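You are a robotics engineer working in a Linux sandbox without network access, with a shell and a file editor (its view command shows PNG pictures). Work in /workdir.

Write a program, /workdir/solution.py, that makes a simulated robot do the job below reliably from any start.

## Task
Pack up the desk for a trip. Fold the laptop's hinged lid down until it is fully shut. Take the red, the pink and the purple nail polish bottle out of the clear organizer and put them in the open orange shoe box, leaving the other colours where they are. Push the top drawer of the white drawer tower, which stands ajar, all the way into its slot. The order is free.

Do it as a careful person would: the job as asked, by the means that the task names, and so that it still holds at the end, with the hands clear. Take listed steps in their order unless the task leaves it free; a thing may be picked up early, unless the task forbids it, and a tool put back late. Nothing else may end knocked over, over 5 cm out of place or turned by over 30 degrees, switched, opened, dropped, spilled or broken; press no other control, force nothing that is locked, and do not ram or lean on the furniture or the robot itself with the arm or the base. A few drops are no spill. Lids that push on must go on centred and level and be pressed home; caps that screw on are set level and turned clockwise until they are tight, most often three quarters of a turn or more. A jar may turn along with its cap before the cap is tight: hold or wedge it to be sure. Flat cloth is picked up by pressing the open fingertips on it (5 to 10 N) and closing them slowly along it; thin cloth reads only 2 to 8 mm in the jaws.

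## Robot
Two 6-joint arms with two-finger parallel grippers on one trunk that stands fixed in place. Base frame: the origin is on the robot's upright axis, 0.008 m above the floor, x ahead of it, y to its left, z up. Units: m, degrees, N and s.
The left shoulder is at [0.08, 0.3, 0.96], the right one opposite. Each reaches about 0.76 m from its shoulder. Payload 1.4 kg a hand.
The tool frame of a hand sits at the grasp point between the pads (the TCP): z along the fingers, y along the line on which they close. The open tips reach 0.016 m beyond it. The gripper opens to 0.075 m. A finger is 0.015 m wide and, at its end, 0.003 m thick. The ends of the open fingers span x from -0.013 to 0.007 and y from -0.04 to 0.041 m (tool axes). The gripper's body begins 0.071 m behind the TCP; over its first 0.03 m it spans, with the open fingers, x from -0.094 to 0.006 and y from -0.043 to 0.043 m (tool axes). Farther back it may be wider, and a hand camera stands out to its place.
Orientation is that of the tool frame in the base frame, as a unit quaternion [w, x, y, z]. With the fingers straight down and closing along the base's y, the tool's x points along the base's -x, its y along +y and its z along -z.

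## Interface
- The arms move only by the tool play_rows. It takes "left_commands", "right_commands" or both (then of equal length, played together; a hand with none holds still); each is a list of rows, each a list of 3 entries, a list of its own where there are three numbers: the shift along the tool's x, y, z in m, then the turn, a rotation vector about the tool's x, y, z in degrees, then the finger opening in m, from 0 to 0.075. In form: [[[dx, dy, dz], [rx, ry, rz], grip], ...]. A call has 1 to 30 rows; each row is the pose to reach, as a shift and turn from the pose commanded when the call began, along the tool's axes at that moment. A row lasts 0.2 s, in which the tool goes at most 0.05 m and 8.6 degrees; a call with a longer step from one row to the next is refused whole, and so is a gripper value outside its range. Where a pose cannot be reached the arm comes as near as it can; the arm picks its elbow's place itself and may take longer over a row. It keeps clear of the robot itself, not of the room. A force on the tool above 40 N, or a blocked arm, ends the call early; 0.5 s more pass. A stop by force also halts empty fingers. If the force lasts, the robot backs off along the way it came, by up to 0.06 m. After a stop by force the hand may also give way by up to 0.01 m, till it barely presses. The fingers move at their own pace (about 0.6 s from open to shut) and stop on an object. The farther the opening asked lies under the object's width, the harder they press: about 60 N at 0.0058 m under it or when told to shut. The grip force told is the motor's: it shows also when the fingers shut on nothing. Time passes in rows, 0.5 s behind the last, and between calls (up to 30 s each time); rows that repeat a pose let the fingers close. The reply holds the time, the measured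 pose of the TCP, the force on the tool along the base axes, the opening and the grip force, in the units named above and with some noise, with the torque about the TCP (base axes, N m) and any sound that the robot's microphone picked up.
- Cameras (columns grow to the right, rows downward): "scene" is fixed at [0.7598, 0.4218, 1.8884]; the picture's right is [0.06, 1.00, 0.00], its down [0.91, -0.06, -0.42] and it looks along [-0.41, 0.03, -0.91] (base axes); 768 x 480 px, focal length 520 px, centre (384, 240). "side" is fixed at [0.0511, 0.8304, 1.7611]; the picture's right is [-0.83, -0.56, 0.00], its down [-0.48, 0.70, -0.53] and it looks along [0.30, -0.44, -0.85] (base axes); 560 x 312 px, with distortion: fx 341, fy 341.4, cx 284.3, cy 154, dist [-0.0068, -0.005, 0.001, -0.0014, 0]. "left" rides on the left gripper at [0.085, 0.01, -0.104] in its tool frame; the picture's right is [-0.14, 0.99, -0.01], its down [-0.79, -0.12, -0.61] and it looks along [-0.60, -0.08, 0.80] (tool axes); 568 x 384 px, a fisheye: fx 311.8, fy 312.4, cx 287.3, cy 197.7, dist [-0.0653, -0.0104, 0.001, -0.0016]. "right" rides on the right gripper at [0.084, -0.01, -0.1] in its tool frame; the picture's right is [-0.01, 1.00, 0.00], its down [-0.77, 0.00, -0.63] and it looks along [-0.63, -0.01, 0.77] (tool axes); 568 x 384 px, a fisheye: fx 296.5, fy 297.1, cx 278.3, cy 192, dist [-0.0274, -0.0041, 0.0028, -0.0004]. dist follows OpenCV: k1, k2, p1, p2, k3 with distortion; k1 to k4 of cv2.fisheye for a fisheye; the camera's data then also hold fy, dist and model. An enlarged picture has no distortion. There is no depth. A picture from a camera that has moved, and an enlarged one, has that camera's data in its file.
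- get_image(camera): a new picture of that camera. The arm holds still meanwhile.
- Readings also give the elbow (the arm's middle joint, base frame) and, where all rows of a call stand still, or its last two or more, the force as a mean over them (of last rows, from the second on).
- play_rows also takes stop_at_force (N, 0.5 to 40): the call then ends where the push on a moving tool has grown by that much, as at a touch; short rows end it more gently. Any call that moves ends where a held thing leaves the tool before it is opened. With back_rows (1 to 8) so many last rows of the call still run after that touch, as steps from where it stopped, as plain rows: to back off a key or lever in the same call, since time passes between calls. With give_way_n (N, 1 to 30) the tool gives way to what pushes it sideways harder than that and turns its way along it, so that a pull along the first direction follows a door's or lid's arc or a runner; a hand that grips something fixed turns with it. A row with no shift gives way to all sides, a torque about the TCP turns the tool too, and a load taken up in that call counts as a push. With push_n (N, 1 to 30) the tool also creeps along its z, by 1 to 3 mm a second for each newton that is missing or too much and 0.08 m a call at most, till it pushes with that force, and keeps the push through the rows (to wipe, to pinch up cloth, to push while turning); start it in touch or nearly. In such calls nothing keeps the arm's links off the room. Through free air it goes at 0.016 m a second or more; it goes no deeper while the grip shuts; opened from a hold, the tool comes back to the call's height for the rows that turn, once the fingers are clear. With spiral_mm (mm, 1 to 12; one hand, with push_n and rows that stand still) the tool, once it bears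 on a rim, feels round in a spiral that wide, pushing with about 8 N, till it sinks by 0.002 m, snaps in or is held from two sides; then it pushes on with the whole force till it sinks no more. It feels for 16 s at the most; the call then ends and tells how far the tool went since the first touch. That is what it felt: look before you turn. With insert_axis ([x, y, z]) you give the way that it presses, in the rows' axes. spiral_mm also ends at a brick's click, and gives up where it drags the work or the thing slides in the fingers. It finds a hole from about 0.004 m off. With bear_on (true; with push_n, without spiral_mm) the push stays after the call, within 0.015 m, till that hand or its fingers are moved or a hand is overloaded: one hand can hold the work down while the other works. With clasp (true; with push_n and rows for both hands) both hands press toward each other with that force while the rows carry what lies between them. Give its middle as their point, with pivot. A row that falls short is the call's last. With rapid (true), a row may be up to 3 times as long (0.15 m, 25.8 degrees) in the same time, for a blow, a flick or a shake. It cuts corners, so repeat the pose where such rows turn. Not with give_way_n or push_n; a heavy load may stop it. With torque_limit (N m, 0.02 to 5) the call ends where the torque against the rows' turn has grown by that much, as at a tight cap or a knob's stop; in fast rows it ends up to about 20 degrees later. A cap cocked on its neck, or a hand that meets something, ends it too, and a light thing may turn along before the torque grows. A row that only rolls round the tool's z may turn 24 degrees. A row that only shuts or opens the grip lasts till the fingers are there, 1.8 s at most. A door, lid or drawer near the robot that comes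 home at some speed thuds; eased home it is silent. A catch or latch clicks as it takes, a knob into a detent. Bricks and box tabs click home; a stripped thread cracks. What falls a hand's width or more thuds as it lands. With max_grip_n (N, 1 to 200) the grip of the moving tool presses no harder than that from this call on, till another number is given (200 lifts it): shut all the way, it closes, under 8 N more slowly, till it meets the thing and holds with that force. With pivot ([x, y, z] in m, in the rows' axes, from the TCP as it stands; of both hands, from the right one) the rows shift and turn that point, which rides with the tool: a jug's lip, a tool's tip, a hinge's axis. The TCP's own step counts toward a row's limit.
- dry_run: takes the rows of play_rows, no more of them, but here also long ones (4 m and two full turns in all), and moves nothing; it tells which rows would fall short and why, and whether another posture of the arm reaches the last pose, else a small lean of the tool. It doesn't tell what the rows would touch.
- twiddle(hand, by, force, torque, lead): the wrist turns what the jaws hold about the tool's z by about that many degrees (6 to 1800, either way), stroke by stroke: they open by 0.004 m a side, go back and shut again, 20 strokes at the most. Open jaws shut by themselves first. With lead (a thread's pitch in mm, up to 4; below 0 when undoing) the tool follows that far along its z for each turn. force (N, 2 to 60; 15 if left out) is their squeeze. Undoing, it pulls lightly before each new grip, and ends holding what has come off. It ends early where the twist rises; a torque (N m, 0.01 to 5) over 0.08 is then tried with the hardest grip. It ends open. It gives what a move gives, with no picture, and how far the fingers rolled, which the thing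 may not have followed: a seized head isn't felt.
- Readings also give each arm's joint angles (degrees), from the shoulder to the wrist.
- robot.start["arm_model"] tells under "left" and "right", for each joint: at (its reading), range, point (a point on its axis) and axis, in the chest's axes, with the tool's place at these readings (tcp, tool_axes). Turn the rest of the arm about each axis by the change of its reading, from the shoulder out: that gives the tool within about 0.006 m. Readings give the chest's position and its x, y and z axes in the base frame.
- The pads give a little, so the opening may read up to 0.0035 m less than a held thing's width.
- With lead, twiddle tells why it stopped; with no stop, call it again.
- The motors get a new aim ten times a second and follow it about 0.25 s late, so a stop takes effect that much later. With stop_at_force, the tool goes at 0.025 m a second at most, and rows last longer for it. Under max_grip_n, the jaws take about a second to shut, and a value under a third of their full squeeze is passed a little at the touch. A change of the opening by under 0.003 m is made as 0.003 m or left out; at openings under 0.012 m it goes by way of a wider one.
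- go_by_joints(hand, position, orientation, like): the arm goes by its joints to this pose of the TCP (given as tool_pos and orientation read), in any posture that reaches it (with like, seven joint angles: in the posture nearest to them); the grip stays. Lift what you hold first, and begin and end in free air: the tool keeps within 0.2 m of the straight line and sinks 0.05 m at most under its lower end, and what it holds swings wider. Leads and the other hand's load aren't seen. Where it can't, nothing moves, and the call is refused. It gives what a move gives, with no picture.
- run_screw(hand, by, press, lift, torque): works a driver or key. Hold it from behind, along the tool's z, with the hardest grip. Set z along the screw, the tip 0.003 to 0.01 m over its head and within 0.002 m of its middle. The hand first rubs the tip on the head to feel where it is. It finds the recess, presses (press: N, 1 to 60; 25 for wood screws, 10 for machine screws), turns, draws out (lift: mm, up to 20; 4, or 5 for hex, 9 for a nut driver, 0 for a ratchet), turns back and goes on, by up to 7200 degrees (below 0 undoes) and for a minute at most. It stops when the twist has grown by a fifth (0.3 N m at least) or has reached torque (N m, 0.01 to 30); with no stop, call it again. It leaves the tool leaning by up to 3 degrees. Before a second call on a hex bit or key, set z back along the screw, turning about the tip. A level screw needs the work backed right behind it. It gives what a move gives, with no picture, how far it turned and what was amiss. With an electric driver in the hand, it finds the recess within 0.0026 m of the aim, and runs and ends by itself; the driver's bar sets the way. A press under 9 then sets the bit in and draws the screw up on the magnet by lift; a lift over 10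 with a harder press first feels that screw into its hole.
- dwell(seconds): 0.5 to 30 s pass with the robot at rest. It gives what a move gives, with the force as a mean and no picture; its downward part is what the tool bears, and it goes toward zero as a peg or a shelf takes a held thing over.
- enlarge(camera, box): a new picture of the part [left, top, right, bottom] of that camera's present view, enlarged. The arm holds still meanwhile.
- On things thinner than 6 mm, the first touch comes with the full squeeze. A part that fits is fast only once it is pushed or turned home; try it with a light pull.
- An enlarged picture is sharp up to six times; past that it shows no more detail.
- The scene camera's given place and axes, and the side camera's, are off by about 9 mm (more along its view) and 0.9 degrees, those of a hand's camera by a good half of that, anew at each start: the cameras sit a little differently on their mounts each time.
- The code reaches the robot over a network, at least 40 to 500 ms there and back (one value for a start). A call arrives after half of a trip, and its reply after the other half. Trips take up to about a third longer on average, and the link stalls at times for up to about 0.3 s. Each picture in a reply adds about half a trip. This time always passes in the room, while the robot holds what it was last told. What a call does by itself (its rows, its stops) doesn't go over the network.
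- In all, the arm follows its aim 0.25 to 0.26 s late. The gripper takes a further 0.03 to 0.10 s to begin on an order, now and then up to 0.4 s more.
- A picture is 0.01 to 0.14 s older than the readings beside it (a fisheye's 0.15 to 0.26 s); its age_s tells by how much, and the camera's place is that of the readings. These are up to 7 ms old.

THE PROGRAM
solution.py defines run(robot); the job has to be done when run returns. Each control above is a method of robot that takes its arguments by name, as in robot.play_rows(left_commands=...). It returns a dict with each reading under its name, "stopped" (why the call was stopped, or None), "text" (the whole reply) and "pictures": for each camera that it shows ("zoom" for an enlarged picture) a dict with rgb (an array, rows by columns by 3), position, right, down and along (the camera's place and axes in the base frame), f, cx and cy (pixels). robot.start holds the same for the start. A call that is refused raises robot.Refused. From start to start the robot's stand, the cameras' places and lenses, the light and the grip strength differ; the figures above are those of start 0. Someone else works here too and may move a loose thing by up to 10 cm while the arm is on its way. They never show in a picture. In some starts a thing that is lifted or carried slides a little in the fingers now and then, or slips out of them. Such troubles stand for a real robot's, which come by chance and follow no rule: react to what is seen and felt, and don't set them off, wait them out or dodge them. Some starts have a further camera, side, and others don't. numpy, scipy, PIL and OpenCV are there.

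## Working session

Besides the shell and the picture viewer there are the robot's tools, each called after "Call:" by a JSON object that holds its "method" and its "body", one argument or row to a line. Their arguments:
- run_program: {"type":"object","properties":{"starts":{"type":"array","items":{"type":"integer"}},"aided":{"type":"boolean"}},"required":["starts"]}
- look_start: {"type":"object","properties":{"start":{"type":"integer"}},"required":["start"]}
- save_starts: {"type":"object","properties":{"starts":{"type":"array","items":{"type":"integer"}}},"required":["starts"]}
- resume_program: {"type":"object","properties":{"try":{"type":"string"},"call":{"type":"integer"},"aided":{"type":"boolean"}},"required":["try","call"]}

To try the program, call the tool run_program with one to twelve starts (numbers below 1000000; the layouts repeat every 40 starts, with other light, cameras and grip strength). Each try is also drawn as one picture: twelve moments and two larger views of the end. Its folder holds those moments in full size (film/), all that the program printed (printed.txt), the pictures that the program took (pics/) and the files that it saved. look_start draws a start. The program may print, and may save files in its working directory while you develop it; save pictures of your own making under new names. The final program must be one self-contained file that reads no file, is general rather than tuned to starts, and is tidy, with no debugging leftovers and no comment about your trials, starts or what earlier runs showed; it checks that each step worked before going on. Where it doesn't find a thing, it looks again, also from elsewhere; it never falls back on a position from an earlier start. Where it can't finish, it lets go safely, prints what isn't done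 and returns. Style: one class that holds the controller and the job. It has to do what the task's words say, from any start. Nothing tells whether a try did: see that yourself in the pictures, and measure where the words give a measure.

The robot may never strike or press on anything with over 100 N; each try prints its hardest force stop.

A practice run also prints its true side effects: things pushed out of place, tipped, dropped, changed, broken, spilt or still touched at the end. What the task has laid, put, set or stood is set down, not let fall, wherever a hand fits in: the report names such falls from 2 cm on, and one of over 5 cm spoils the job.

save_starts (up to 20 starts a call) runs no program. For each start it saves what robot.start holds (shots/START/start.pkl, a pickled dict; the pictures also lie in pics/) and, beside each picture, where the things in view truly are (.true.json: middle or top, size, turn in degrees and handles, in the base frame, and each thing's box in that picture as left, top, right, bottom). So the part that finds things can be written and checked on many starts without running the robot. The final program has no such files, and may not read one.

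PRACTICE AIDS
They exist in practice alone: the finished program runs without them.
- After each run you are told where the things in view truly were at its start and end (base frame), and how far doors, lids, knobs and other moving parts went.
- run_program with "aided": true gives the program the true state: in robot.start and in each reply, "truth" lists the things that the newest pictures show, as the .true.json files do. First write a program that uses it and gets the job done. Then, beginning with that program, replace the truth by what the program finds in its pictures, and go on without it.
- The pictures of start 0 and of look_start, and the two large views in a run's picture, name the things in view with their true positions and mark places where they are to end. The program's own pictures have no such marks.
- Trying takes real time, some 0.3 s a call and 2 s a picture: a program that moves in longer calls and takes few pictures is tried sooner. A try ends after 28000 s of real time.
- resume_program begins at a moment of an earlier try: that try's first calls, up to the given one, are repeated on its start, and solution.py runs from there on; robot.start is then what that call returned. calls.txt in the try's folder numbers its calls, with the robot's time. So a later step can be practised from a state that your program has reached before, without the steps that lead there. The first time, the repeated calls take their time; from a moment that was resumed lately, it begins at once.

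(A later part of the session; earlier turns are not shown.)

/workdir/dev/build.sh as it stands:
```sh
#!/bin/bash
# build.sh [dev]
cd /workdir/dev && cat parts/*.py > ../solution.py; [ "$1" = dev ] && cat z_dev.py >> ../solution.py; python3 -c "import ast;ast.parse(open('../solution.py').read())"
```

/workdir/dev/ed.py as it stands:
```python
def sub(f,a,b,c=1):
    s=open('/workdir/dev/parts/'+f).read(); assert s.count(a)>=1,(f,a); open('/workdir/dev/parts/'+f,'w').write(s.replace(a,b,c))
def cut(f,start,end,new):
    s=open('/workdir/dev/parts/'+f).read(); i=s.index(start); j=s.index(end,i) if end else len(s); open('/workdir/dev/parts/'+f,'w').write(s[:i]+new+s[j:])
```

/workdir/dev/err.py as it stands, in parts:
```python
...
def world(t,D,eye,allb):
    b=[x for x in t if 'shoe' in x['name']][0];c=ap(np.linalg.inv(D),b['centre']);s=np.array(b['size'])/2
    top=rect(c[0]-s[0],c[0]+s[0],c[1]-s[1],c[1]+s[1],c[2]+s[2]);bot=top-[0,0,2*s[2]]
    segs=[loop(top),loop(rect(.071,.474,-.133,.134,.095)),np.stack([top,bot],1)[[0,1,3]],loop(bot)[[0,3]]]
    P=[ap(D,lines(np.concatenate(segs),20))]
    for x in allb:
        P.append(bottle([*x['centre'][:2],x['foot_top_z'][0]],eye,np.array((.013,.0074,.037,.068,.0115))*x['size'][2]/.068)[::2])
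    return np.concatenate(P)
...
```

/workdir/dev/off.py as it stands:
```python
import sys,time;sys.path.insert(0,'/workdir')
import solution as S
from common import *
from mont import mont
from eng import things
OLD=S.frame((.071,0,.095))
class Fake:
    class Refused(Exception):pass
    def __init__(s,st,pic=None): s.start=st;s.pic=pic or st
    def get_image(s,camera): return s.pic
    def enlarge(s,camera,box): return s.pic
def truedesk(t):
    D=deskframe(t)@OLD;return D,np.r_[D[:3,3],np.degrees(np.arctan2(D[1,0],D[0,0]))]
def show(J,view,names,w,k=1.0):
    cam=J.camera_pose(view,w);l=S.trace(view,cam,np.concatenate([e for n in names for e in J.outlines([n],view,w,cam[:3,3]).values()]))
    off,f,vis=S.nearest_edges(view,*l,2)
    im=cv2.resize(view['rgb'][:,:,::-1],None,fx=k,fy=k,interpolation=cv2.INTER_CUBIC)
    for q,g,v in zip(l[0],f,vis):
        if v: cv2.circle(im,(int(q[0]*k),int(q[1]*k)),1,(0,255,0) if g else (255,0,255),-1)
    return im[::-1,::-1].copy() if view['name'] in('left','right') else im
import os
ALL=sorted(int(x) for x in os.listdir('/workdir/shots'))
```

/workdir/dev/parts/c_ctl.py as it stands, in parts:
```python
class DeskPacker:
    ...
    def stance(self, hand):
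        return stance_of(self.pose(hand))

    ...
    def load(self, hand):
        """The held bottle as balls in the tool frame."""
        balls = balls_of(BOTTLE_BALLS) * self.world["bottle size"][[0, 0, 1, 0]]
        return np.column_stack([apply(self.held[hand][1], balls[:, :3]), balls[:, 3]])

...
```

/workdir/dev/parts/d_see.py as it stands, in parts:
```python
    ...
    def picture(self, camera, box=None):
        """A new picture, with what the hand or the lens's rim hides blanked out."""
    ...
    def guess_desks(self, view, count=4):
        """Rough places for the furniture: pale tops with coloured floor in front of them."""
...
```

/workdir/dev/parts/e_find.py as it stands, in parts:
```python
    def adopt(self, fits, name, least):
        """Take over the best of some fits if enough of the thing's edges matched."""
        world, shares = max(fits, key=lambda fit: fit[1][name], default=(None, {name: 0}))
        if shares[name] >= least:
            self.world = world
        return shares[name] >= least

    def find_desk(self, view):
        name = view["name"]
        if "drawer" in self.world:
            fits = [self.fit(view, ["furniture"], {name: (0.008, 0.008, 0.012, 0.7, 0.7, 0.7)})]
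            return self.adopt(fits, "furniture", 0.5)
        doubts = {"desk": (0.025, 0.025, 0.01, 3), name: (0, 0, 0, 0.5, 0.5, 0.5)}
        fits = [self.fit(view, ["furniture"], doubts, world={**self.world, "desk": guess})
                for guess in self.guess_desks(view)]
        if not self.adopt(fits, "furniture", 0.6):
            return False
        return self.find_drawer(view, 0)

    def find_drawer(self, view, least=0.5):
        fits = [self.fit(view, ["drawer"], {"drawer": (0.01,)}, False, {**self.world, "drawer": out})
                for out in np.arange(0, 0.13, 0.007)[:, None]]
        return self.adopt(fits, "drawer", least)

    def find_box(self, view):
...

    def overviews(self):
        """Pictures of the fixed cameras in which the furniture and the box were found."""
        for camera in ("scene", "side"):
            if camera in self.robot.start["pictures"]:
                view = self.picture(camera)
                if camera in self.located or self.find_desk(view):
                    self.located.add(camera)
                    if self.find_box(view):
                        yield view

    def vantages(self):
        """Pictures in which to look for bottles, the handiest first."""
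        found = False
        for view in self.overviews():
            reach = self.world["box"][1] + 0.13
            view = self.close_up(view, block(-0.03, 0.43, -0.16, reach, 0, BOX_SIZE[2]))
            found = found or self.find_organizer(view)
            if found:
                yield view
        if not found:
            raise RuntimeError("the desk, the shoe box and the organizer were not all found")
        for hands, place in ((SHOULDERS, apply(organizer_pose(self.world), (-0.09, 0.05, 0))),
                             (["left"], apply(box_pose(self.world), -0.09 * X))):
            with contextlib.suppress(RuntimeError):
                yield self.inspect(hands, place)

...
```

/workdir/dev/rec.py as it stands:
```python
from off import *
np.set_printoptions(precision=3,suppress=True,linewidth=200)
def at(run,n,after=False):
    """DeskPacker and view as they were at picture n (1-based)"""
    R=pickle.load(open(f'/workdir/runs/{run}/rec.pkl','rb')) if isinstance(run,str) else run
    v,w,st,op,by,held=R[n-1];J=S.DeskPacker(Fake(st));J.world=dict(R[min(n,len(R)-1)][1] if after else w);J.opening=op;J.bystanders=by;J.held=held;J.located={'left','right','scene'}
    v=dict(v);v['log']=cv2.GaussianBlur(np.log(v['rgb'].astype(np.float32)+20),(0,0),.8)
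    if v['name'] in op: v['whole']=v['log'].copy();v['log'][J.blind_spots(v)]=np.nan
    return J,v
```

View /workdir/dev/m.png

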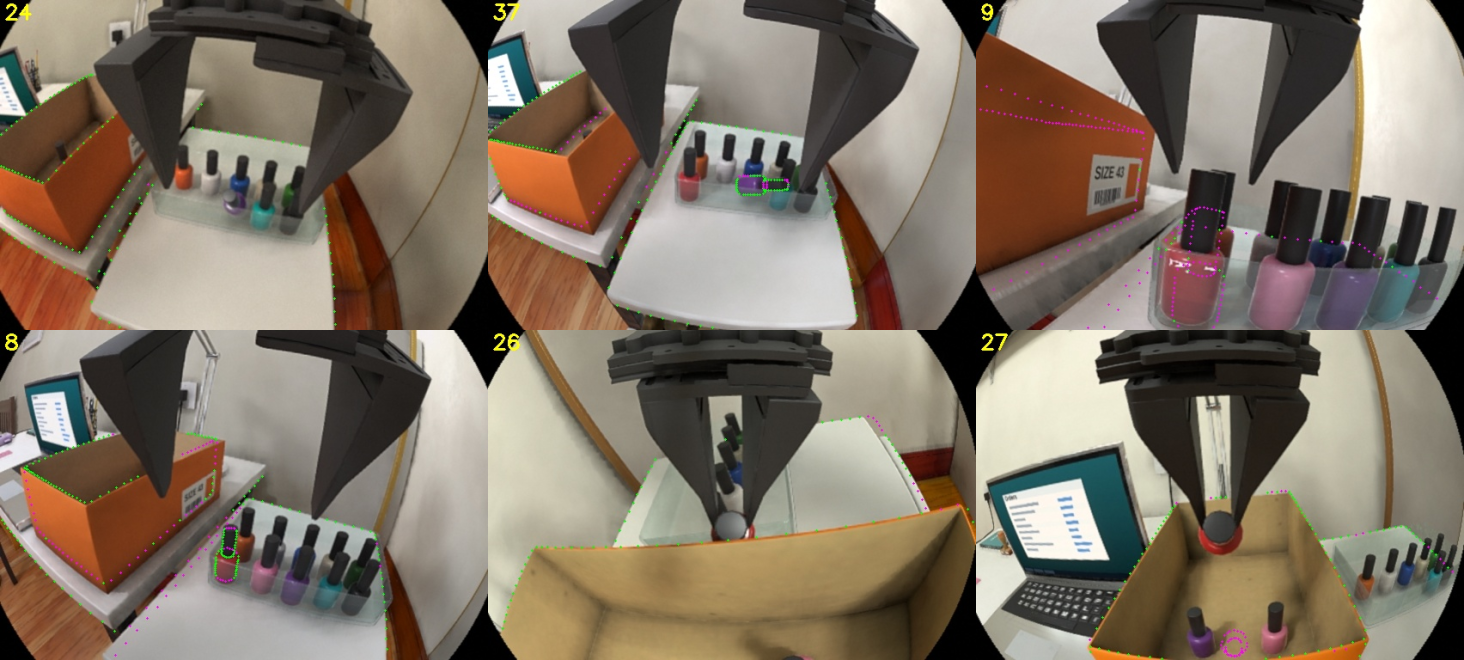

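```bash
cd /workdir/dev; cat > /tmp/e.py <<'E'
import sys;sys.path.insert(0,'/workdir/dev')
from ed import *
cut('e_find.py','    def find_desk(','    def find_drawer(','''    def find_desk(self, view):
        """Place the furniture by a fixed camera; once that is done, the camera by the furniture."""
        name = view["name"]
        if "box" in self.world:
            fit = self.fit(view, ["furniture", "box"], {name: (0.012, 0.012, 0.018, 1.1, 1.1, 1.1)})
            return self.adopt([fit], "furniture", 0.5)
        doubts = {"desk": (0.025, 0.025, 0.01, 3), name: (0, 0, 0, 0.5, 0.5, 0.5)}
        fits = [self.fit(view, ["furniture"], doubts, world={**self.world, "desk": guess})
                for guess in self.guess_desks(view)]
        return self.adopt(fits, "furniture", 0.6) and self.find_drawer(view, 0) and self.find_box(view)

''')
cut('e_find.py','    def overviews(','    def vantages(','''    def overviews(self):
        """Pictures of the fixed cameras, from the first one on that shows where the box is."""
        found = False
        for camera in ("scene", "side"):
            if camera in self.robot.start["pictures"]:
                view = self.picture(camera)
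                if camera in self.located or self.find_desk(view):
                    self.located.add(camera)
                    found = found or self.find_box(view)
                    if found:
                        yield view

''')
E
python3 /tmp/e.py; ./build.sh; cat > t11.py <<'E'
from rec import *
import glob
for f in sorted(glob.glob('../runs/01[3-6]_*/rec.pkl')):
    R=pickle.load(open(f,'rb'));k=[i for i,r in enumerate(R) if r[0]['name']=='side']
    if not k: continue
    J,v=at(R,k[0]+1);J.world['bottle size']=np.ones(2);old=R[k[0]+1][1]
    w,sh=J.fit(v,['furniture','box'],{'side':(.012,.012,.018,1.1,1.1,1.1)})
    print(f[8:19],{a:round(float(b),2) for a,b in sh.items()},w['side'],'old',old['side'],(old['box']-w['box'])[:2])
E
python3 t11.py
```

```text
013_start12 {'box': 0.96, 'furniture': 0.81} [-0.007  0.002 -0.014  0.493  0.512  0.363] old [-0.003 -0.001 -0.006  0.406  0.26   0.512] [-0.002 -0.002]
014_start1/ {'box': 1.0, 'furniture': 0.88} [ 0.003  0.005  0.005 -0.014  0.621  0.323] old [ 0.003  0.002  0.006 -0.141  0.648  0.418] [0.001 0.   ]
014_start3/ {'box': 1.0, 'furniture': 0.88} [-0.013 -0.     0.026  0.196 -0.425  0.734] old [-0.01  -0.002  0.01   0.377 -0.645  0.69 ] [0.003 0.004]
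015_start1/ {'box': 1.0, 'furniture': 0.88} [ 0.003  0.005  0.005 -0.028  0.624  0.285] old [ 0.003  0.002  0.006 -0.15   0.641  0.402] [0.001 0.   ]
015_start3/ {'box': 1.0, 'furniture': 0.88} [-0.013 -0.     0.026  0.195 -0.416  0.722] old [-0.01  -0.002  0.009  0.382 -0.651  0.682] [0.003 0.004]
016_start6/ {'box': 0.78, 'furniture': 0.89} [-0.002  0.009 -0.009 -0.267 -0.087 -0.174] old [-0.001  0.002 -0.001 -0.437 -0.112 -0.115] [-0.    -0.003]
016_start9/ {'box': 0.87, 'furniture': 0.8} [-0.019 -0.007  0.036  0.13   0.354  0.518] old [-0.005  0.002 -0.003  0.359  0.102  0.532] [0.008 0.02 ]
```

```bash
cd /workdir/dev; awk 'length>100{print FILENAME": "FNR": "$0}' parts/*.py | cut -c7-; python3 - <<'E'
import ast,re,collections
s=open('/workdir/solution.py').read();t=ast.parse(s)
c=collections.Counter(re.findall(r'\w+',s))
for n in ast.walk(t):
    if isinstance(n,ast.FunctionDef):
        if c[n.name]<2: print('unused fn',n.name)
        st={x.id for x in ast.walk(n) if isinstance(x,ast.Name) and isinstance(x.ctx,ast.Store)}|{a.arg for a in n.args.args}
        ld={x.id for x in ast.walk(n) if isinstance(x,ast.Name) and isinstance(x.ctx,ast.Load)}
        if st-ld-{'_'}: print(n.name,st-ld-{'_'})
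for n in t.body:
    if isinstance(n,ast.Assign):
        for x in ast.walk(n.targets[0]):
            if isinstance(x,ast.Name) and c[x.id]<2: print('unused',x.id)
E
./build.sh dev
```

```text
a_head.py: 77: TILTS = {0: 1.0, 90: 0.7, 60: 0.62, 30: 0.62}   # how a bottle may rest, and how readily we believe it
b_geom.py: 110:     return placed(organizer_pose(world), np.concatenate([straight(*side, 2 * DARK) for side in rim]))
b_geom.py: 318:     tilts, headings = (Rotation.from_rotvec(entries[:, 3:] * part, degrees=True) for part in (X + Y, Z))
c_ctl.py: 73:         return self.corrected(hand, self.aim_for(hand, stance, force), self.world)[:3, 3] - stance[:3]
c_ctl.py: 128:                 more = short / (self.give(hand, way[i], ahead[i]) @ ahead[i]) + 2.5 * (gained < 0.002)
d_see.py: 52:                 edges[name] = placed(hand, fingers_outline(self.state[view["name"] + "_grip_width"]))
d_see.py: 92:                     weight = found / (1 + ((offset - change @ slope) / slack) ** 2) ** 2 / slack ** 2
e_find.py: 17:         return self.adopt(fits, "furniture", 0.6) and self.find_drawer(view, 0) and self.find_box(view)
e_find.py: 20:         fits = [self.fit(view, ["drawer"], {"drawer": (0.01,)}, False, {**self.world, "drawer": out})
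e_find.py: 43:         self.bystanders = [np.array([x, y, ORGANIZER_FLOOR]) for x, y, _ in peaks(caps, grid, 0.4, 14)]
e_find.py: 48:         fit = self.fit(view, ["organizer"], {"organizer": (0.02, 0.02, 8, 0.008, 0.014)}, world=guess)
e_find.py: 53:         return distance_to(block(-length, length, -width, width, -1, 1, box_pose(self.world)), places) < 0
e_find.py: 58:         return distance_to(block(-depth, depth, -width, width, -1, 1, organizer_pose(self.world)), place)
e_find.py: 83:         overhang = np.minimum(*(distance_to(block(*top, -1, 1), grid) for top in (TOWER_TOP, DESK_TOP)))
e_find.py: 87:             scores *= np.linalg.norm(grid - apply(bottle_pose(self.world, other), 0.02 * Z), axis=2) > 0.022
e_find.py: 91:             if best[0] > 0.7 or leans and self.beside_organizer(place) > 0.04 and not self.in_box(place):
e_find.py: 99:                 merit = favour * shares[name] ** 0.5 * self.likeness(view, world[name][None], masks)[0]
e_find.py: 110:             points = entries[:, None, :3] + heights * axes[:, None] + radius * np.tile(spread, (4, 1))
e_find.py: 182:         dislike = np.abs(stances[:, 3:5]) @ (0.002, 0.01) + ~in_sight(self.world, eyes, place + 0.015 * Z)
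f_job.py: 9:             self.go(hand, self.choose(hand, stances, stances[:, 0] + 0.002 * stances[:, 3:5].sum(1)))
f_job.py: 30:             stances.extend(stances_at([apply(lid, tip)], [self.world["laptop"][2]], [pitch], FINGERTIP))
f_job.py: 89:         depths = np.array([0.05, 0.06, 0.075, 0.09, 0.105, 0.135, 0.16]) - BOX_SIZE[0] * self.world["box"][3] / 2
f_job.py: 90:         return apply(box_pose(self.world), list(itertools.product(depths, (0, -0.04, 0.04), [BOX_WALL])))
f_job.py: 111:         stances = stances_at([apply(pose, height * Z) + 0.004 * Z], range(-120, 121, 10), PITCHES, PAD,
f_job.py: 132:                 plans.append((cost + (via[hand][i] + tilt).min(1)[pitches] + rest, hand, grasps, [spot]))
f_job.py: 281:                  in (("laptop", self.shut_laptop), ("drawer", self.shut_drawer)) if name not in self.shut}
f_job.py: 282:         return steps | {f"put the {name} bottle in the box": functools.partial(self.pack_bottle, name)
furniture_outline {'world'}
organizer_outline {'eye'}
laptop_outline {'eye'}
unused fn run
unused fn __init__
desk_pose {'self'}
guess_desks {'self'}
put_bottle {'name'}
unused BOTTLE_HEIGHT
```

Call:
{"method": "run_program", "body": {
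  "starts": [16,17,18,19,22,23,25,26]
}}

```text
start 16: the program ran to its end; ended at 285 s after 156 calls; force stops 0; side effects: none; picture: runs/017_start16/film.png
truly, at the start (base frame, m): laptop lid middle [0.331, 0.675, 0.874], turned to 66.7 degrees (shut 0.0, open 125.0); nail polish bottle middle [0.589, 0.282, 0.783], turned -137.0 degrees; shoe box middle [0.507, 0.444, 0.815], turned 39.0 degrees; nail polish bottle middle [0.621, 0.254, 0.783], turned 112.0 degrees; nail polish bottle middle [0.646, 0.226, 0.783], turned 30.0 degrees; top drawer tower drawer middle [0.591, 0.171, 0.634], slid to 0.05 (shut 0.0, open 0.274); laptop middle [0.278, 0.632, 0.762], turned -51.0 degrees; rent card middle [0.016, 0.966, 0.756], turned 37.0 degrees
truly, at the end (base frame, m): laptop lid middle [0.278, 0.632, 0.775], turned to -0.0 degrees (shut 0.0, open 125.0); nail polish bottle middle [0.429, 0.377, 0.794], turned -137.0 degrees; shoe box middle [0.507, 0.444, 0.815], turned 39.0 degrees; nail polish bottle middle [0.483, 0.368, 0.794], turned 105.0 degrees; nail polish bottle middle [0.428, 0.431, 0.794], turned 90.0 degrees; top drawer tower drawer middle [0.63, 0.202, 0.634], slid to -0.0 (shut 0.0, open 0.274); nail polish bottle middle [0.625, 0.314, 0.783], turned -48.0 degrees
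truly, parts that move: laptop lid turns from 0 (shut) to 125 (open) degrees: 66.7 at the start, -0 to 66.7 on the way, -0 at the end; top drawer tower drawer slides from 0 (shut) to 274 (open) mm: 50 at the start, -0 to 50 on the way, -0 at the end; second drawer tower drawer slides from 0 (shut) to 274 (open) mm: 0 at the start, 0 to 0 on the way, 0 at the end; desk lamp switch slides from 0 (shut) to 2 (open) mm: -0 at the start, -0 to -0 on the way, -0 at the end
Could not put the red bottle in the box this time: the left camera does not show what was expected
t 284.1 415 pics 34

start 17: the program ran to its end; ended at 248 s after 149 calls; force stops 0; side effects: none; picture: runs/017_start17/film.png
truly, at the start (base frame, m): laptop lid middle [0.364, 0.717, 0.884], turned to 66.4 degrees (shut 0.0, open 125.0); nail polish bottle middle [0.626, 0.334, 0.794], turned 155.0 degrees; shoe box middle [0.549, 0.493, 0.823], turned 41.0 degrees; nail polish bottle middle [0.659, 0.308, 0.794], turned -117.0 degrees; nail polish bottle middle [0.678, 0.271, 0.794], turned -76.0 degrees; top drawer tower drawer middle [0.642, 0.222, 0.644], slid to 0.05 (shut 0.0, open 0.274); laptop middle [0.314, 0.673, 0.772], turned -49.0 degrees; rent card middle [0.04, 0.998, 0.766], turned 39.0 degrees
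truly, at the end (base frame, m): laptop lid middle [0.314, 0.673, 0.784], turned to -0.0 degrees (shut 0.0, open 125.0); nail polish bottle middle [0.538, 0.428, 0.804], turned 148.0 degrees; shoe box middle [0.549, 0.493, 0.823], turned 41.0 degrees; nail polish bottle middle [0.484, 0.49, 0.804], turned -96.0 degrees; nail polish bottle middle [0.488, 0.44, 0.804], turned -31.0 degrees; top drawer tower drawer middle [0.679, 0.255, 0.644], slid to -0.0 (shut 0.0, open 0.274)
truly, parts that move: laptop lid turns from 0 (shut) to 125 (open) degrees: 66.4 at the start, -0 to 66.4 on the way, -0 at the end; top drawer tower drawer slides from 0 (shut) to 274 (open) mm: 50 at the start, -0 to 50 on the way, -0 at the end; desk lamp switch slides from 0 (shut) to 2 (open) mm: -0 at the start, -0 to -0 on the way, -0 at the end
t 247.4 373 pics 30

start 18: the program ran to its end; ended at 272 s after 161 calls; force stops 0; side effects: none; picture: runs/017_start18/film.png
truly, at the start (base frame, m): laptop lid middle [0.633, 0.534, 0.875], turned to 68.1 degrees (shut 0.0, open 125.0); nail polish bottle middle [0.635, 0.075, 0.784], turned -50.0 degrees; shoe box middle [0.648, 0.244, 0.814], turned 6.0 degrees; nail polish bottle middle [0.632, 0.029, 0.784], turned -129.0 degrees; nail polish bottle middle [0.631, -0.011, 0.784], turned -157.0 degrees; top drawer tower drawer middle [0.566, -0.03, 0.634], slid to 0.05 (shut 0.0, open 0.274); nail polish bottle middle [0.63, -0.09, 0.784], turned -91.0 degrees; thread spool middle [0.49, -0.104, 0.619], turned -77.0 degrees; nail polish bottle middle [0.631, -0.052, 0.784], turned -91.0 degrees; thread spool middle [0.535, -0.1, 0.619], turned -92.0 degrees; nail polish bottle middle [0.673, -0.092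, 0.784], turned -91.0 degrees; laptop middle [0.562, 0.527, 0.763], turned -84.0 degrees; thread spool middle [0.485, -0.06, 0.619], turned -97.0 degrees; thread spool middle [0.53, -0.053, 0.619], turned -75.0 degrees; nail polish bottle middle [0.673, -0.052, 0.784], turned -91.0 degrees; thread spool middle [0.476, -0.014, 0.619], turned -98.0 degrees
truly, at the end (base frame, m): laptop lid middle [0.562, 0.527, 0.775], turned to -0.0 degrees (shut 0.0, open 125.0); nail polish bottle middle [0.583, 0.2, 0.794], turned -57.0 degrees; shoe box middle [0.648, 0.244, 0.814], turned 6.0 degrees; nail polish bottle middle [0.582, 0.277, 0.794], turned -106.0 degrees; nail polish bottle middle [0.586, 0.239, 0.794], turned -145.0 degrees; top drawer tower drawer middle [0.616, -0.025, 0.634], slid to -0.0 (shut 0.0, open 0.274)
truly, parts that move: laptop lid turns from 0 (shut) to 125 (open) degrees: 68.1 at the start, -0 to 68.1 on the way, -0 at the end; top drawer tower drawer slides from 0 (shut) to 274 (open) mm: 50 at the start, -0 to 50 on the way, -0 at the end; desk lamp switch slides from 0 (shut) to 2 (open) mm: -0 at the start, -0 to -0 on the way, -0 at the end; second drawer tower drawer slides from 0 (shut) to 274 (open) mm: 0 at the start, 0 to 0 on the way, 0 at the end
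t 271.4 408 pics 32

start 19: the program ran to its end; ended at 343 s after 205 calls; force stops 0; side effects: none; picture: runs/017_start19/film.png
truly, at the start (base frame, m): laptop lid middle [0.648, 0.416, 0.868], turned to 65.0 degrees (shut 0.0, open 125.0); nail polish bottle middle [0.631, -0.061, 0.782], turned -130.0 degrees; shoe box middle [0.667, 0.127, 0.808], turned 5.0 degrees; nail polish bottle middle [0.633, -0.104, 0.782], turned -27.0 degrees; nail polish bottle middle [0.648, -0.144, 0.782], turned 105.0 degrees; top drawer tower drawer middle [0.583, -0.147, 0.629], slid to 0.05 (shut 0.0, open 0.274); nail polish bottle middle [0.663, -0.219, 0.782], turned -78.0 degrees; thread spool middle [0.506, -0.22, 0.615], turned -77.0 degrees; nail polish bottle middle [0.656, -0.183, 0.782], turned -78.0 degrees; thread spool middle [0.501, -0.176, 0.615], turned -97.0 degrees; thread spool middle [0.551, -0.216, 0.615], turned -92.0 degrees; thread spool middle [0.493, -0.13, 0.615], turned -99.0 degrees; thread spool middle [0.547, -0.17, 0.615], turned -76.0 degrees; nail polish bottle middle [0.707, -0.212, 0.782], turned -78.0 degrees; nail polish bottle middle [0.699, -0.174, 0.782], turned -78.0 degrees; laptop middle [0.583, 0.41, 0.758], turned -85.0 degrees
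truly, at the end (base frame, m): laptop lid middle [0.583, 0.41, 0.77], turned to -0.0 degrees (shut 0.0, open 125.0); nail polish bottle middle [0.605, 0.084, 0.792], turned -114.0 degrees; shoe box middle [0.667, 0.127, 0.808], turned 5.0 degrees; nail polish bottle middle [0.608, 0.162, 0.792], turned -18.0 degrees; nail polish bottle middle [0.579, 0.12, 0.792], turned 122.0 degrees; top drawer tower drawer middle [0.632, -0.142, 0.629], slid to -0.0 (shut 0.0, open 0.274)
truly, parts that move: laptop lid turns from 0 (shut) to 125 (open) degrees: 65 at the start, -0 to 65 on the way, -0 at the end; top drawer tower drawer slides from 0 (shut) to 274 (open) mm: 50 at the start, -0 to 50 on the way, -0 at the end; desk lamp switch slides from 0 (shut) to 2 (open) mm: -0 at the start, -0 to -0 on the way, -0 at the end; second drawer tower drawer slides from 0 (shut) to 274 (open) mm: 0 at the start, 0 to 0 on the way, 0 at the end; third drawer tower drawer slides from 0 (shut) to 274 (open) mm: 0 at the start, 0 to 0 on the way, 0 at the end
t 342.7 515 pics 37

start 22: the program ran to its end; ended at 264 s after 150 calls; force stops 0; side effects: none; picture: runs/017_start22/film.png
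truly, at the start (base frame, m): laptop lid middle [0.317, 0.707, 0.869], turned to 65.0 degrees (shut 0.0, open 125.0); nail polish bottle middle [0.603, 0.349, 0.78], turned -123.0 degrees; shoe box middle [0.513, 0.493, 0.805], turned 44.0 degrees; nail polish bottle middle [0.632, 0.318, 0.78], turned -1.0 degrees; nail polish bottle middle [0.671, 0.282, 0.78], turned 171.0 degrees; top drawer tower drawer middle [0.619, 0.227, 0.63], slid to 0.05 (shut 0.0, open 0.274); laptop middle [0.27, 0.662, 0.759], turned -46.0 degrees; rent card middle [-0.019, 0.974, 0.752], turned 42.0 degrees
truly, at the end (base frame, m): laptop lid middle [0.27, 0.662, 0.771], turned to -0.0 degrees (shut 0.0, open 125.0); nail polish bottle middle [0.515, 0.433, 0.79], turned -123.0 degrees; shoe box middle [0.513, 0.493, 0.805], turned 44.0 degrees; nail polish bottle middle [0.448, 0.483, 0.79], turned 14.0 degrees; nail polish bottle middle [0.453, 0.433, 0.79], turned -129.0 degrees; top drawer tower drawer middle [0.655, 0.262, 0.63], slid to -0.0 (shut 0.0, open 0.274)
truly, parts that move: laptop lid turns from 0 (shut) to 125 (open) degrees: 65 at the start, -0 to 65 on the way, -0 at the end; top drawer tower drawer slides from 0 (shut) to 274 (open) mm: 50 at the start, -0 to 50 on the way, -0 at the end; desk lamp switch slides from 0 (shut) to 2 (open) mm: -0 at the start, -0 to -0 on the way, -0 at the end
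t 263.0 392 pics 30

start 23: the program ran to its end; ended at 261 s after 143 calls; force stops 0; side effects: none; picture: runs/017_start23/film.png
truly, at the start (base frame, m): laptop lid middle [0.315, 0.722, 0.884], turned to 65.0 degrees (shut 0.0, open 125.0); nail polish bottle middle [0.578, 0.346, 0.795], turned -146.0 degrees; shoe box middle [0.501, 0.5, 0.824], turned 41.0 degrees; nail polish bottle middle [0.615, 0.303, 0.795], turned 168.0 degrees; nail polish bottle middle [0.643, 0.276, 0.795], turned -170.0 degrees; top drawer tower drawer middle [0.595, 0.229, 0.645], slid to 0.05 (shut 0.0, open 0.274); laptop middle [0.266, 0.679, 0.774], turned -49.0 degrees; rent card middle [-0.008, 1.004, 0.767], turned 39.0 degrees
truly, at the end (base frame, m): laptop lid middle [0.266, 0.679, 0.786], turned to -0.0 degrees (shut 0.0, open 125.0); nail polish bottle middle [0.495, 0.438, 0.805], turned -156.0 degrees; shoe box middle [0.501, 0.5, 0.824], turned 41.0 degrees; nail polish bottle middle [0.429, 0.493, 0.805], turned 175.0 degrees; nail polish bottle middle [0.433, 0.439, 0.805], turned -163.0 degrees; top drawer tower drawer middle [0.632, 0.262, 0.645], slid to -0.0 (shut 0.0, open 0.274)
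truly, parts that move: laptop lid turns from 0 (shut) to 125 (open) degrees: 65 at the start, -0 to 65 on the way, -0 at the end; top drawer tower drawer slides from 0 (shut) to 274 (open) mm: 50 at the start, -0 to 50 on the way, -0 at the end; desk lamp switch slides from 0 (shut) to 2 (open) mm: -0 at the start, -0 to -0 on the way, -0 at the end
t 259.6 390 pics 27

start 25: the program ran to its end; ended at 329 s after 187 calls; force stops 5, the hardest at 46 N; side effects: none; picture: runs/017_start25/film.png
truly, at the start (base frame, m): laptop lid middle [0.746, 0.494, 0.876], turned to 65.8 degrees (shut 0.0, open 125.0); nail polish bottle middle [0.674, 0.046, 0.785], turned 141.0 degrees; shoe box middle [0.709, 0.206, 0.815], turned -6.0 degrees; nail polish bottle middle [0.664, 0.003, 0.785], turned -106.0 degrees; nail polish bottle middle [0.651, -0.032, 0.785], turned -4.0 degrees; top drawer tower drawer middle [0.575, -0.046, 0.636], slid to 0.05 (shut 0.0, open 0.274); nail polish bottle middle [0.632, -0.106, 0.785], turned -107.0 degrees; thread spool middle [0.485, -0.104, 0.621], turned -88.0 degrees; nail polish bottle middle [0.678, -0.121, 0.785], turned -107.0 degrees; nail polish bottle middle [0.642, -0.071, 0.785], turned -107.0 degrees; thread spool middle [0.489, -0.06, 0.621], turned -108.0 degrees; nail polish bottle middle [0.688, -0.084, 0.785], turned -107.0 degrees; thread spool middle [0.535, -0.062, 0.621], turned -87.0 degrees; thread spool middle [0.49, -0.013, 0.621], turned -109.0 degrees; thread spool middle [0.588, -0.066, 0.621], turned -84.0 degrees; nail polish bottle middle [0.699, -0.049, 0.785], turned -107.0 degrees
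truly, at the end (base frame, m): laptop lid middle [0.68, 0.501, 0.777], turned to -0.0 degrees (shut 0.0, open 125.0); nail polish bottle middle [0.65, 0.178, 0.795], turned 155.0 degrees; shoe box middle [0.709, 0.206, 0.815], turned -6.0 degrees; nail polish bottle middle [0.628, 0.219, 0.795], turned -70.0 degrees; nail polish bottle middle [0.659, 0.254, 0.795], turned 20.0 degrees; top drawer tower drawer middle [0.624, -0.051, 0.636], slid to -0.0 (shut 0.0, open 0.274)
truly, parts that move: laptop lid turns from 0 (shut) to 125 (open) degrees: 65.8 at the start, -0 to 65.8 on the way, -0 at the end; top drawer tower drawer slides from 0 (shut) to 274 (open) mm: 50 at the start, -0 to 50 on the way, -0 at the end; desk lamp switch slides from 0 (shut) to 2 (open) mm: -0 at the start, -0 to -0 on the way, -0 at the end; laptop power button slides from 0 (shut) to 2 (open) mm: -0 at the start, -0 to -0 on the way, -0 at the end; second drawer tower drawer slides from 0 (shut) to 274 (open) mm: 0 at the start, 0 to 0 on the way, 0 at the end
Could not put the pink bottle in the box this time: the right camera does not show what was expected
t 328.3 499 pics 36

start 26: the program ran to its end; ended at 310 s after 190 calls; force stops 0; side effects: none; picture: runs/017_start26/film.png
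truly, at the start (base frame, m): laptop lid middle [0.326, 0.754, 0.875], turned to 64.7 degrees (shut 0.0, open 125.0); nail polish bottle middle [0.591, 0.359, 0.784], turned 78.0 degrees; shoe box middle [0.517, 0.536, 0.811], turned 42.0 degrees; nail polish bottle middle [0.631, 0.334, 0.784], turned -166.0 degrees; nail polish bottle middle [0.66, 0.309, 0.784], turned -12.0 degrees; top drawer tower drawer middle [0.615, 0.267, 0.636], slid to 0.05 (shut 0.0, open 0.274); nail polish bottle middle [0.631, 0.398, 0.784], turned -41.0 degrees; thread spool middle [0.505, 0.263, 0.62], turned -41.0 degrees; nail polish bottle middle [0.663, 0.37, 0.784], turned -41.0 degrees; thread spool middle [0.534, 0.226, 0.62], turned -61.0 degrees; nail polish bottle middle [0.69, 0.282, 0.784], turned -41.0 degrees; nail polish bottle middle [0.694, 0.344, 0.784], turned -41.0 degrees; thread spool middle [0.579, 0.33, 0.62], turned -68.0 degrees; thread spool middle [0.568, 0.195, 0.62], turned -60.0 degrees; make-up organizer middle [0.705, 0.351, 0.771], turned -41.0 degrees; nail polish bottle middle [0.719, 0.258, 0.784], turned -41.0 degrees
truly, at the end (base frame, m): laptop lid middle [0.278, 0.711, 0.777], turned to -0.0 degrees (shut 0.0, open 125.0); nail polish bottle middle [0.494, 0.457, 0.794], turned 63.0 degrees; shoe box middle [0.517, 0.536, 0.811], turned 42.0 degrees; nail polish bottle middle [0.46, 0.533, 0.794], turned -107.0 degrees; nail polish bottle middle [0.459, 0.471, 0.794], turned 47.0 degrees; top drawer tower drawer middle [0.652, 0.301, 0.636], slid to -0.0 (shut 0.0, open 0.274)
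truly, parts that move: laptop lid turns from 0 (shut) to 125 (open) degrees: 64.7 at the start, -0 to 64.7 on the way, -0 at the end; top drawer tower drawer slides from 0 (shut) to 274 (open) mm: 50 at the start, -0 to 50 on the way, -0 at the end; second drawer tower drawer slides from 0 (shut) to 274 (open) mm: 0 at the start, 0 to 0 on the way, 0 at the end; desk lamp switch slides from 0 (shut) to 2 (open) mm: -0 at the start, -0 to -0 on the way, -0 at the end
Could not put the pink bottle in the box this time: stopped in row 4 (left hand): the held thing left the tool; the commanded pose is now the measured one
Could not put the purple bottle in the box this time: the left camera does not show what was expected
t 309.2 468 pics 43
```

```bash
cd /workdir; dev/lg runs/017_start25/log.txt | grep -B7 -A14 -m1 'stopped' | cut -c1-110; for s in 16 25 26; do echo == $s; dev/lg runs/017_start$s/log.txt | grep -B30 -m1 '!! .*does not show' | grep 'fit {b\|pic .* [lr]\|find_bottle' | tail -7 | sed -E 's/ box:\[[^]]*\]//' | cut -c1-170; done; grep -c SHORT runs/017*/log.txt
```

```text
 96.9 l 4 [-.08 .021 -.126] [-45 55 1] F [-17 3 3] g .0 
 98.3 l 4 [-.075 .022 -.125] [-45 55 2] F [-18 1 2] g .0 
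 99.4 l 2 [-.062 .022 -.125] [-45 56 2] F [-19 1 1] g .0 
 100.6 l 3 [-.044 .023 -.125] [-44 55 2] F [-18 -1 2] g .0 
 101.9 l 3 [-.028 .023 -.125] [-45 55 2] F [-24 4 5] g .0 thud
 103.3 l 4 [-.027 .024 -.124] [-45 56 3] F [-30 5 7] g .0 
 104.8 l 4 [-.025 .025 -.124] [-45 56 3] F [-30 3 5] g .0 
 106.7 l 4 [-.039 .024 -.132] [-46 52 -] F [-4  4] g .0 stopped in row 4 (left hand): the arm was blocked (han
 111.4 l 20 [-.025 .037 -.113] [-42 58 4] F [-32 9 6] g .0 
 112.3 l 2 [-.041 .037 -.125] [-44 54 1] F [-4 1 2] g .0 stopped in row 2 (left hand): the force on the tool p
 116.2 l 16 [-.04 .043 -.127] [-43 54 2] F [-2 1 -] g .0 stopped in row 16 (left hand): the force on the tool 
 119.8 l 14 [-.037 .047 -.127] [-42 54 3] F [-1 -1 -1] g .0 stopped in row 14 (left hand): the force on the to
 122.9 l 14 [-.037 .049 -.129] [-42 53 3] F [  -1] g .0 stopped in row 13 (left hand): the force on the tool p
 126.1 l 13 [-.021 .059 -.128] [-39 53 5] F [-29 13 13] g .0 
 127.0 l 2 [-.03 .061 -.138] [-40 51 4] F [-2 1 1] g .0 stopped in row 2 (left hand): the force on the tool pa
 128.3 l 3 [-.03 .064 -.138] [-39 51 5] F [-1 -1 3] g .0 
 128.3 < push_home left True 75.3s
 129.8 l 4 [-.096 .069 -.147] [-40 49 5] F [1  -4] g .0 
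 129.8 route left [-.099  .116  10 ] n 40 gap .016 at 0 obst 6 of 45 .5s
 135.7 l 24 [-.101  .128] [- 11 -] F [-2 3 1] g .0 
 136.8 l 2 [-.1 -.001 .118] [ 10 -] F [-1 1 ] g .0 
 138.2 l 2 [-.099 -.001 .118] [ 10 -] F [-4 4 -] g .075 
== 16
 109.1 pic 7 left 
 109.1 fit {box: .93, furniture: .98} left:[-.018 -.004 -.002 -1.382 -1.206 -.568] S[1 1]
 114.0 pic 8 left 
 114.0 fit {box: .99, furniture: .96} left:[-.022 -.007 .003 -1.188 -.099 -.668] S[1 1]
 114.0 < find_bottle red ((.41260149613499086), ([.191, .087, .004,  ,  , ])) .5s
 122.1 pic 9 left 
 122.1 fit {box: .76, cap: .08, furniture: .76, red: .22} left:[-.02 -.008 .001 -.739 .883 -.305] S[1.001 1] red:[.19 .085 .004]
== 25
 189.1 < find_bottle red ((.9005015158487936), ([.154, .23 , .014,  ,  , ])) .2s
 199.2 pic 18 right 
 199.2 fit {box: .99, furniture: .92} right:[-.005 -.014 .001 1.361 -1.06 .243] S[.995 .989]
 199.2 < find_bottle pink ((.6356302897135417), ([.184, .058, .004,  ,  , ])) .6s
 207.4 pic 19 right 
 207.4 fit {box: .45, cap: .47, furniture: .42, pink: .42} right:[-.004 -.015 .001 1.125 -.511 .059] S[.997 .979] pink:[.185 .057 .003]
 207.4 fit {box: .48, cap: .44, furniture: .41, pink: .42} right:[-.004 -.014 .001 1.079 -.39 -.049] S[.996 .979] pink:[.185 .058 .003]
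== 26
 180.8 < find_bottle purple ((.6927947998046875), ([.161, -.001, .004,  ,  , ])) .6s
 188.0 pic 22 left 
 188.0 fit {box: 1.0, furniture: .84} left:[-.011 -.007 -.009 -3.006 4.122 -2.56] S[1 .99]
 188.0 < find_bottle purple ((.8908060495868997), ([.163, -.001, .004,  ,  , ])) .2s
 194.7 pic 23 left 
 194.7 fit {box: .0, cap: .81, furniture: .48, purple: .11} left:[-.019 -.006 -.01 .133 4.319 -2.321] S[.996 .991] purple:[.163 -.003 .004]
 194.7 fit {box: .0, cap: .81, furniture: .48, purple: .11} left:[-.019 -.006 -.01 .133 4.319 -2.321] S[.996 .991] purple:[.163 -.003 .004]
runs/017_start16/log.txt:0
runs/017_start17/log.txt:0
runs/017_start18/log.txt:0
runs/017_start19/log.txt:2
runs/017_start22/log.txt:0
runs/017_start23/log.txt:0
runs/017_start25/log.txt:0
runs/017_start26/log.txt:0
```

```bash
cd /workdir/dev; ./build.sh; grep -h SHORT ../runs/017_start19/log.txt | ./lg /dev/stdin | cut -c1-170; cat > t10.py <<'E'
from rec import *
ims=[]
for run,n,c in (('017_start16',9,'red'),('017_start25',19,'pink'),('017_start26',23,'purple')):
    J,v=at(run,n);h=v['name']
    d={h:np.repeat((.007,1.5),3),'box':S.BOX_DOUBT,'bottle size':(.02,.02),c:(.003,.003,.001,0,0,0)}
    w,sh=J.fit(v,['furniture','box',c],d);print(J.world[c],w[c],J.stance(h))
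    ims.append(show(J,v,['furniture','box',c],w,1.3))
J,v=at('017_start16',8,True);ims.append(show(J,v,['furniture','box','red'],J.world,1.3))
cv2.imwrite('m.png',np.vstack([np.hstack(ims[:2]),np.hstack(ims[2:])]))
E
python3 t10.py;  grep -h 'find_bottle red' ../runs/017_start16/log.txt | ./lg /dev/stdin | cut -c1-100
```

```text
 68.5 r 19 [-.115 .014 -.13] [ 54 ] F [1 - ] g .0 SHORT : row 18 (row 18: the arm would meet the robots body; short by .003 m and 1.0 degrees) 
 76.6 r 4 [-.083 .009 -.129] [- 55 -1] F [-13 -3 -1] g .0 SHORT : row 3 (row 3: joint 4 at its end (1 is at the shoulder); short by .006 m and 2.0 degree 
[0.191 0.087 0.004 0.    0.    0.   ] [0.19  0.085 0.004 0.    0.    0.   ] [ 0.187  0.086  0.102 -7.457 37.759 -0.369]
[0.184 0.058 0.004 0.    0.    0.   ] [0.185 0.057 0.003 0.    0.    0.   ] [ 0.183  0.056  0.102 60.216 58.118 -0.1  ]
[ 0.163 -0.001  0.004  0.     0.     0.   ] [ 0.163 -0.003  0.004  0.     0.     0.   ] [  0.161   0.004   0.105 -59.148  37.373   0.004]
 12.4 < find_bottle red ((.7927703857421875), ([.173, .088, .004,  ,  , ])) .2s
 114.0 < find_bottle red ((.41260149613499086), ([.191, .087, .004,  ,  , ])) .5s
 127.6 < find_bottle red ((.79229736328125), ([.173, .088, .004,  ,  , ])) .2s
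 232.4 < find_bottle red ((.44677734375), ([.188, .088, .004,  ,  , ])) .8s
 279.7 < find_bottle red ((.7475267223858294), ([.107, .264, .014,  ,  , ])) .2s
```

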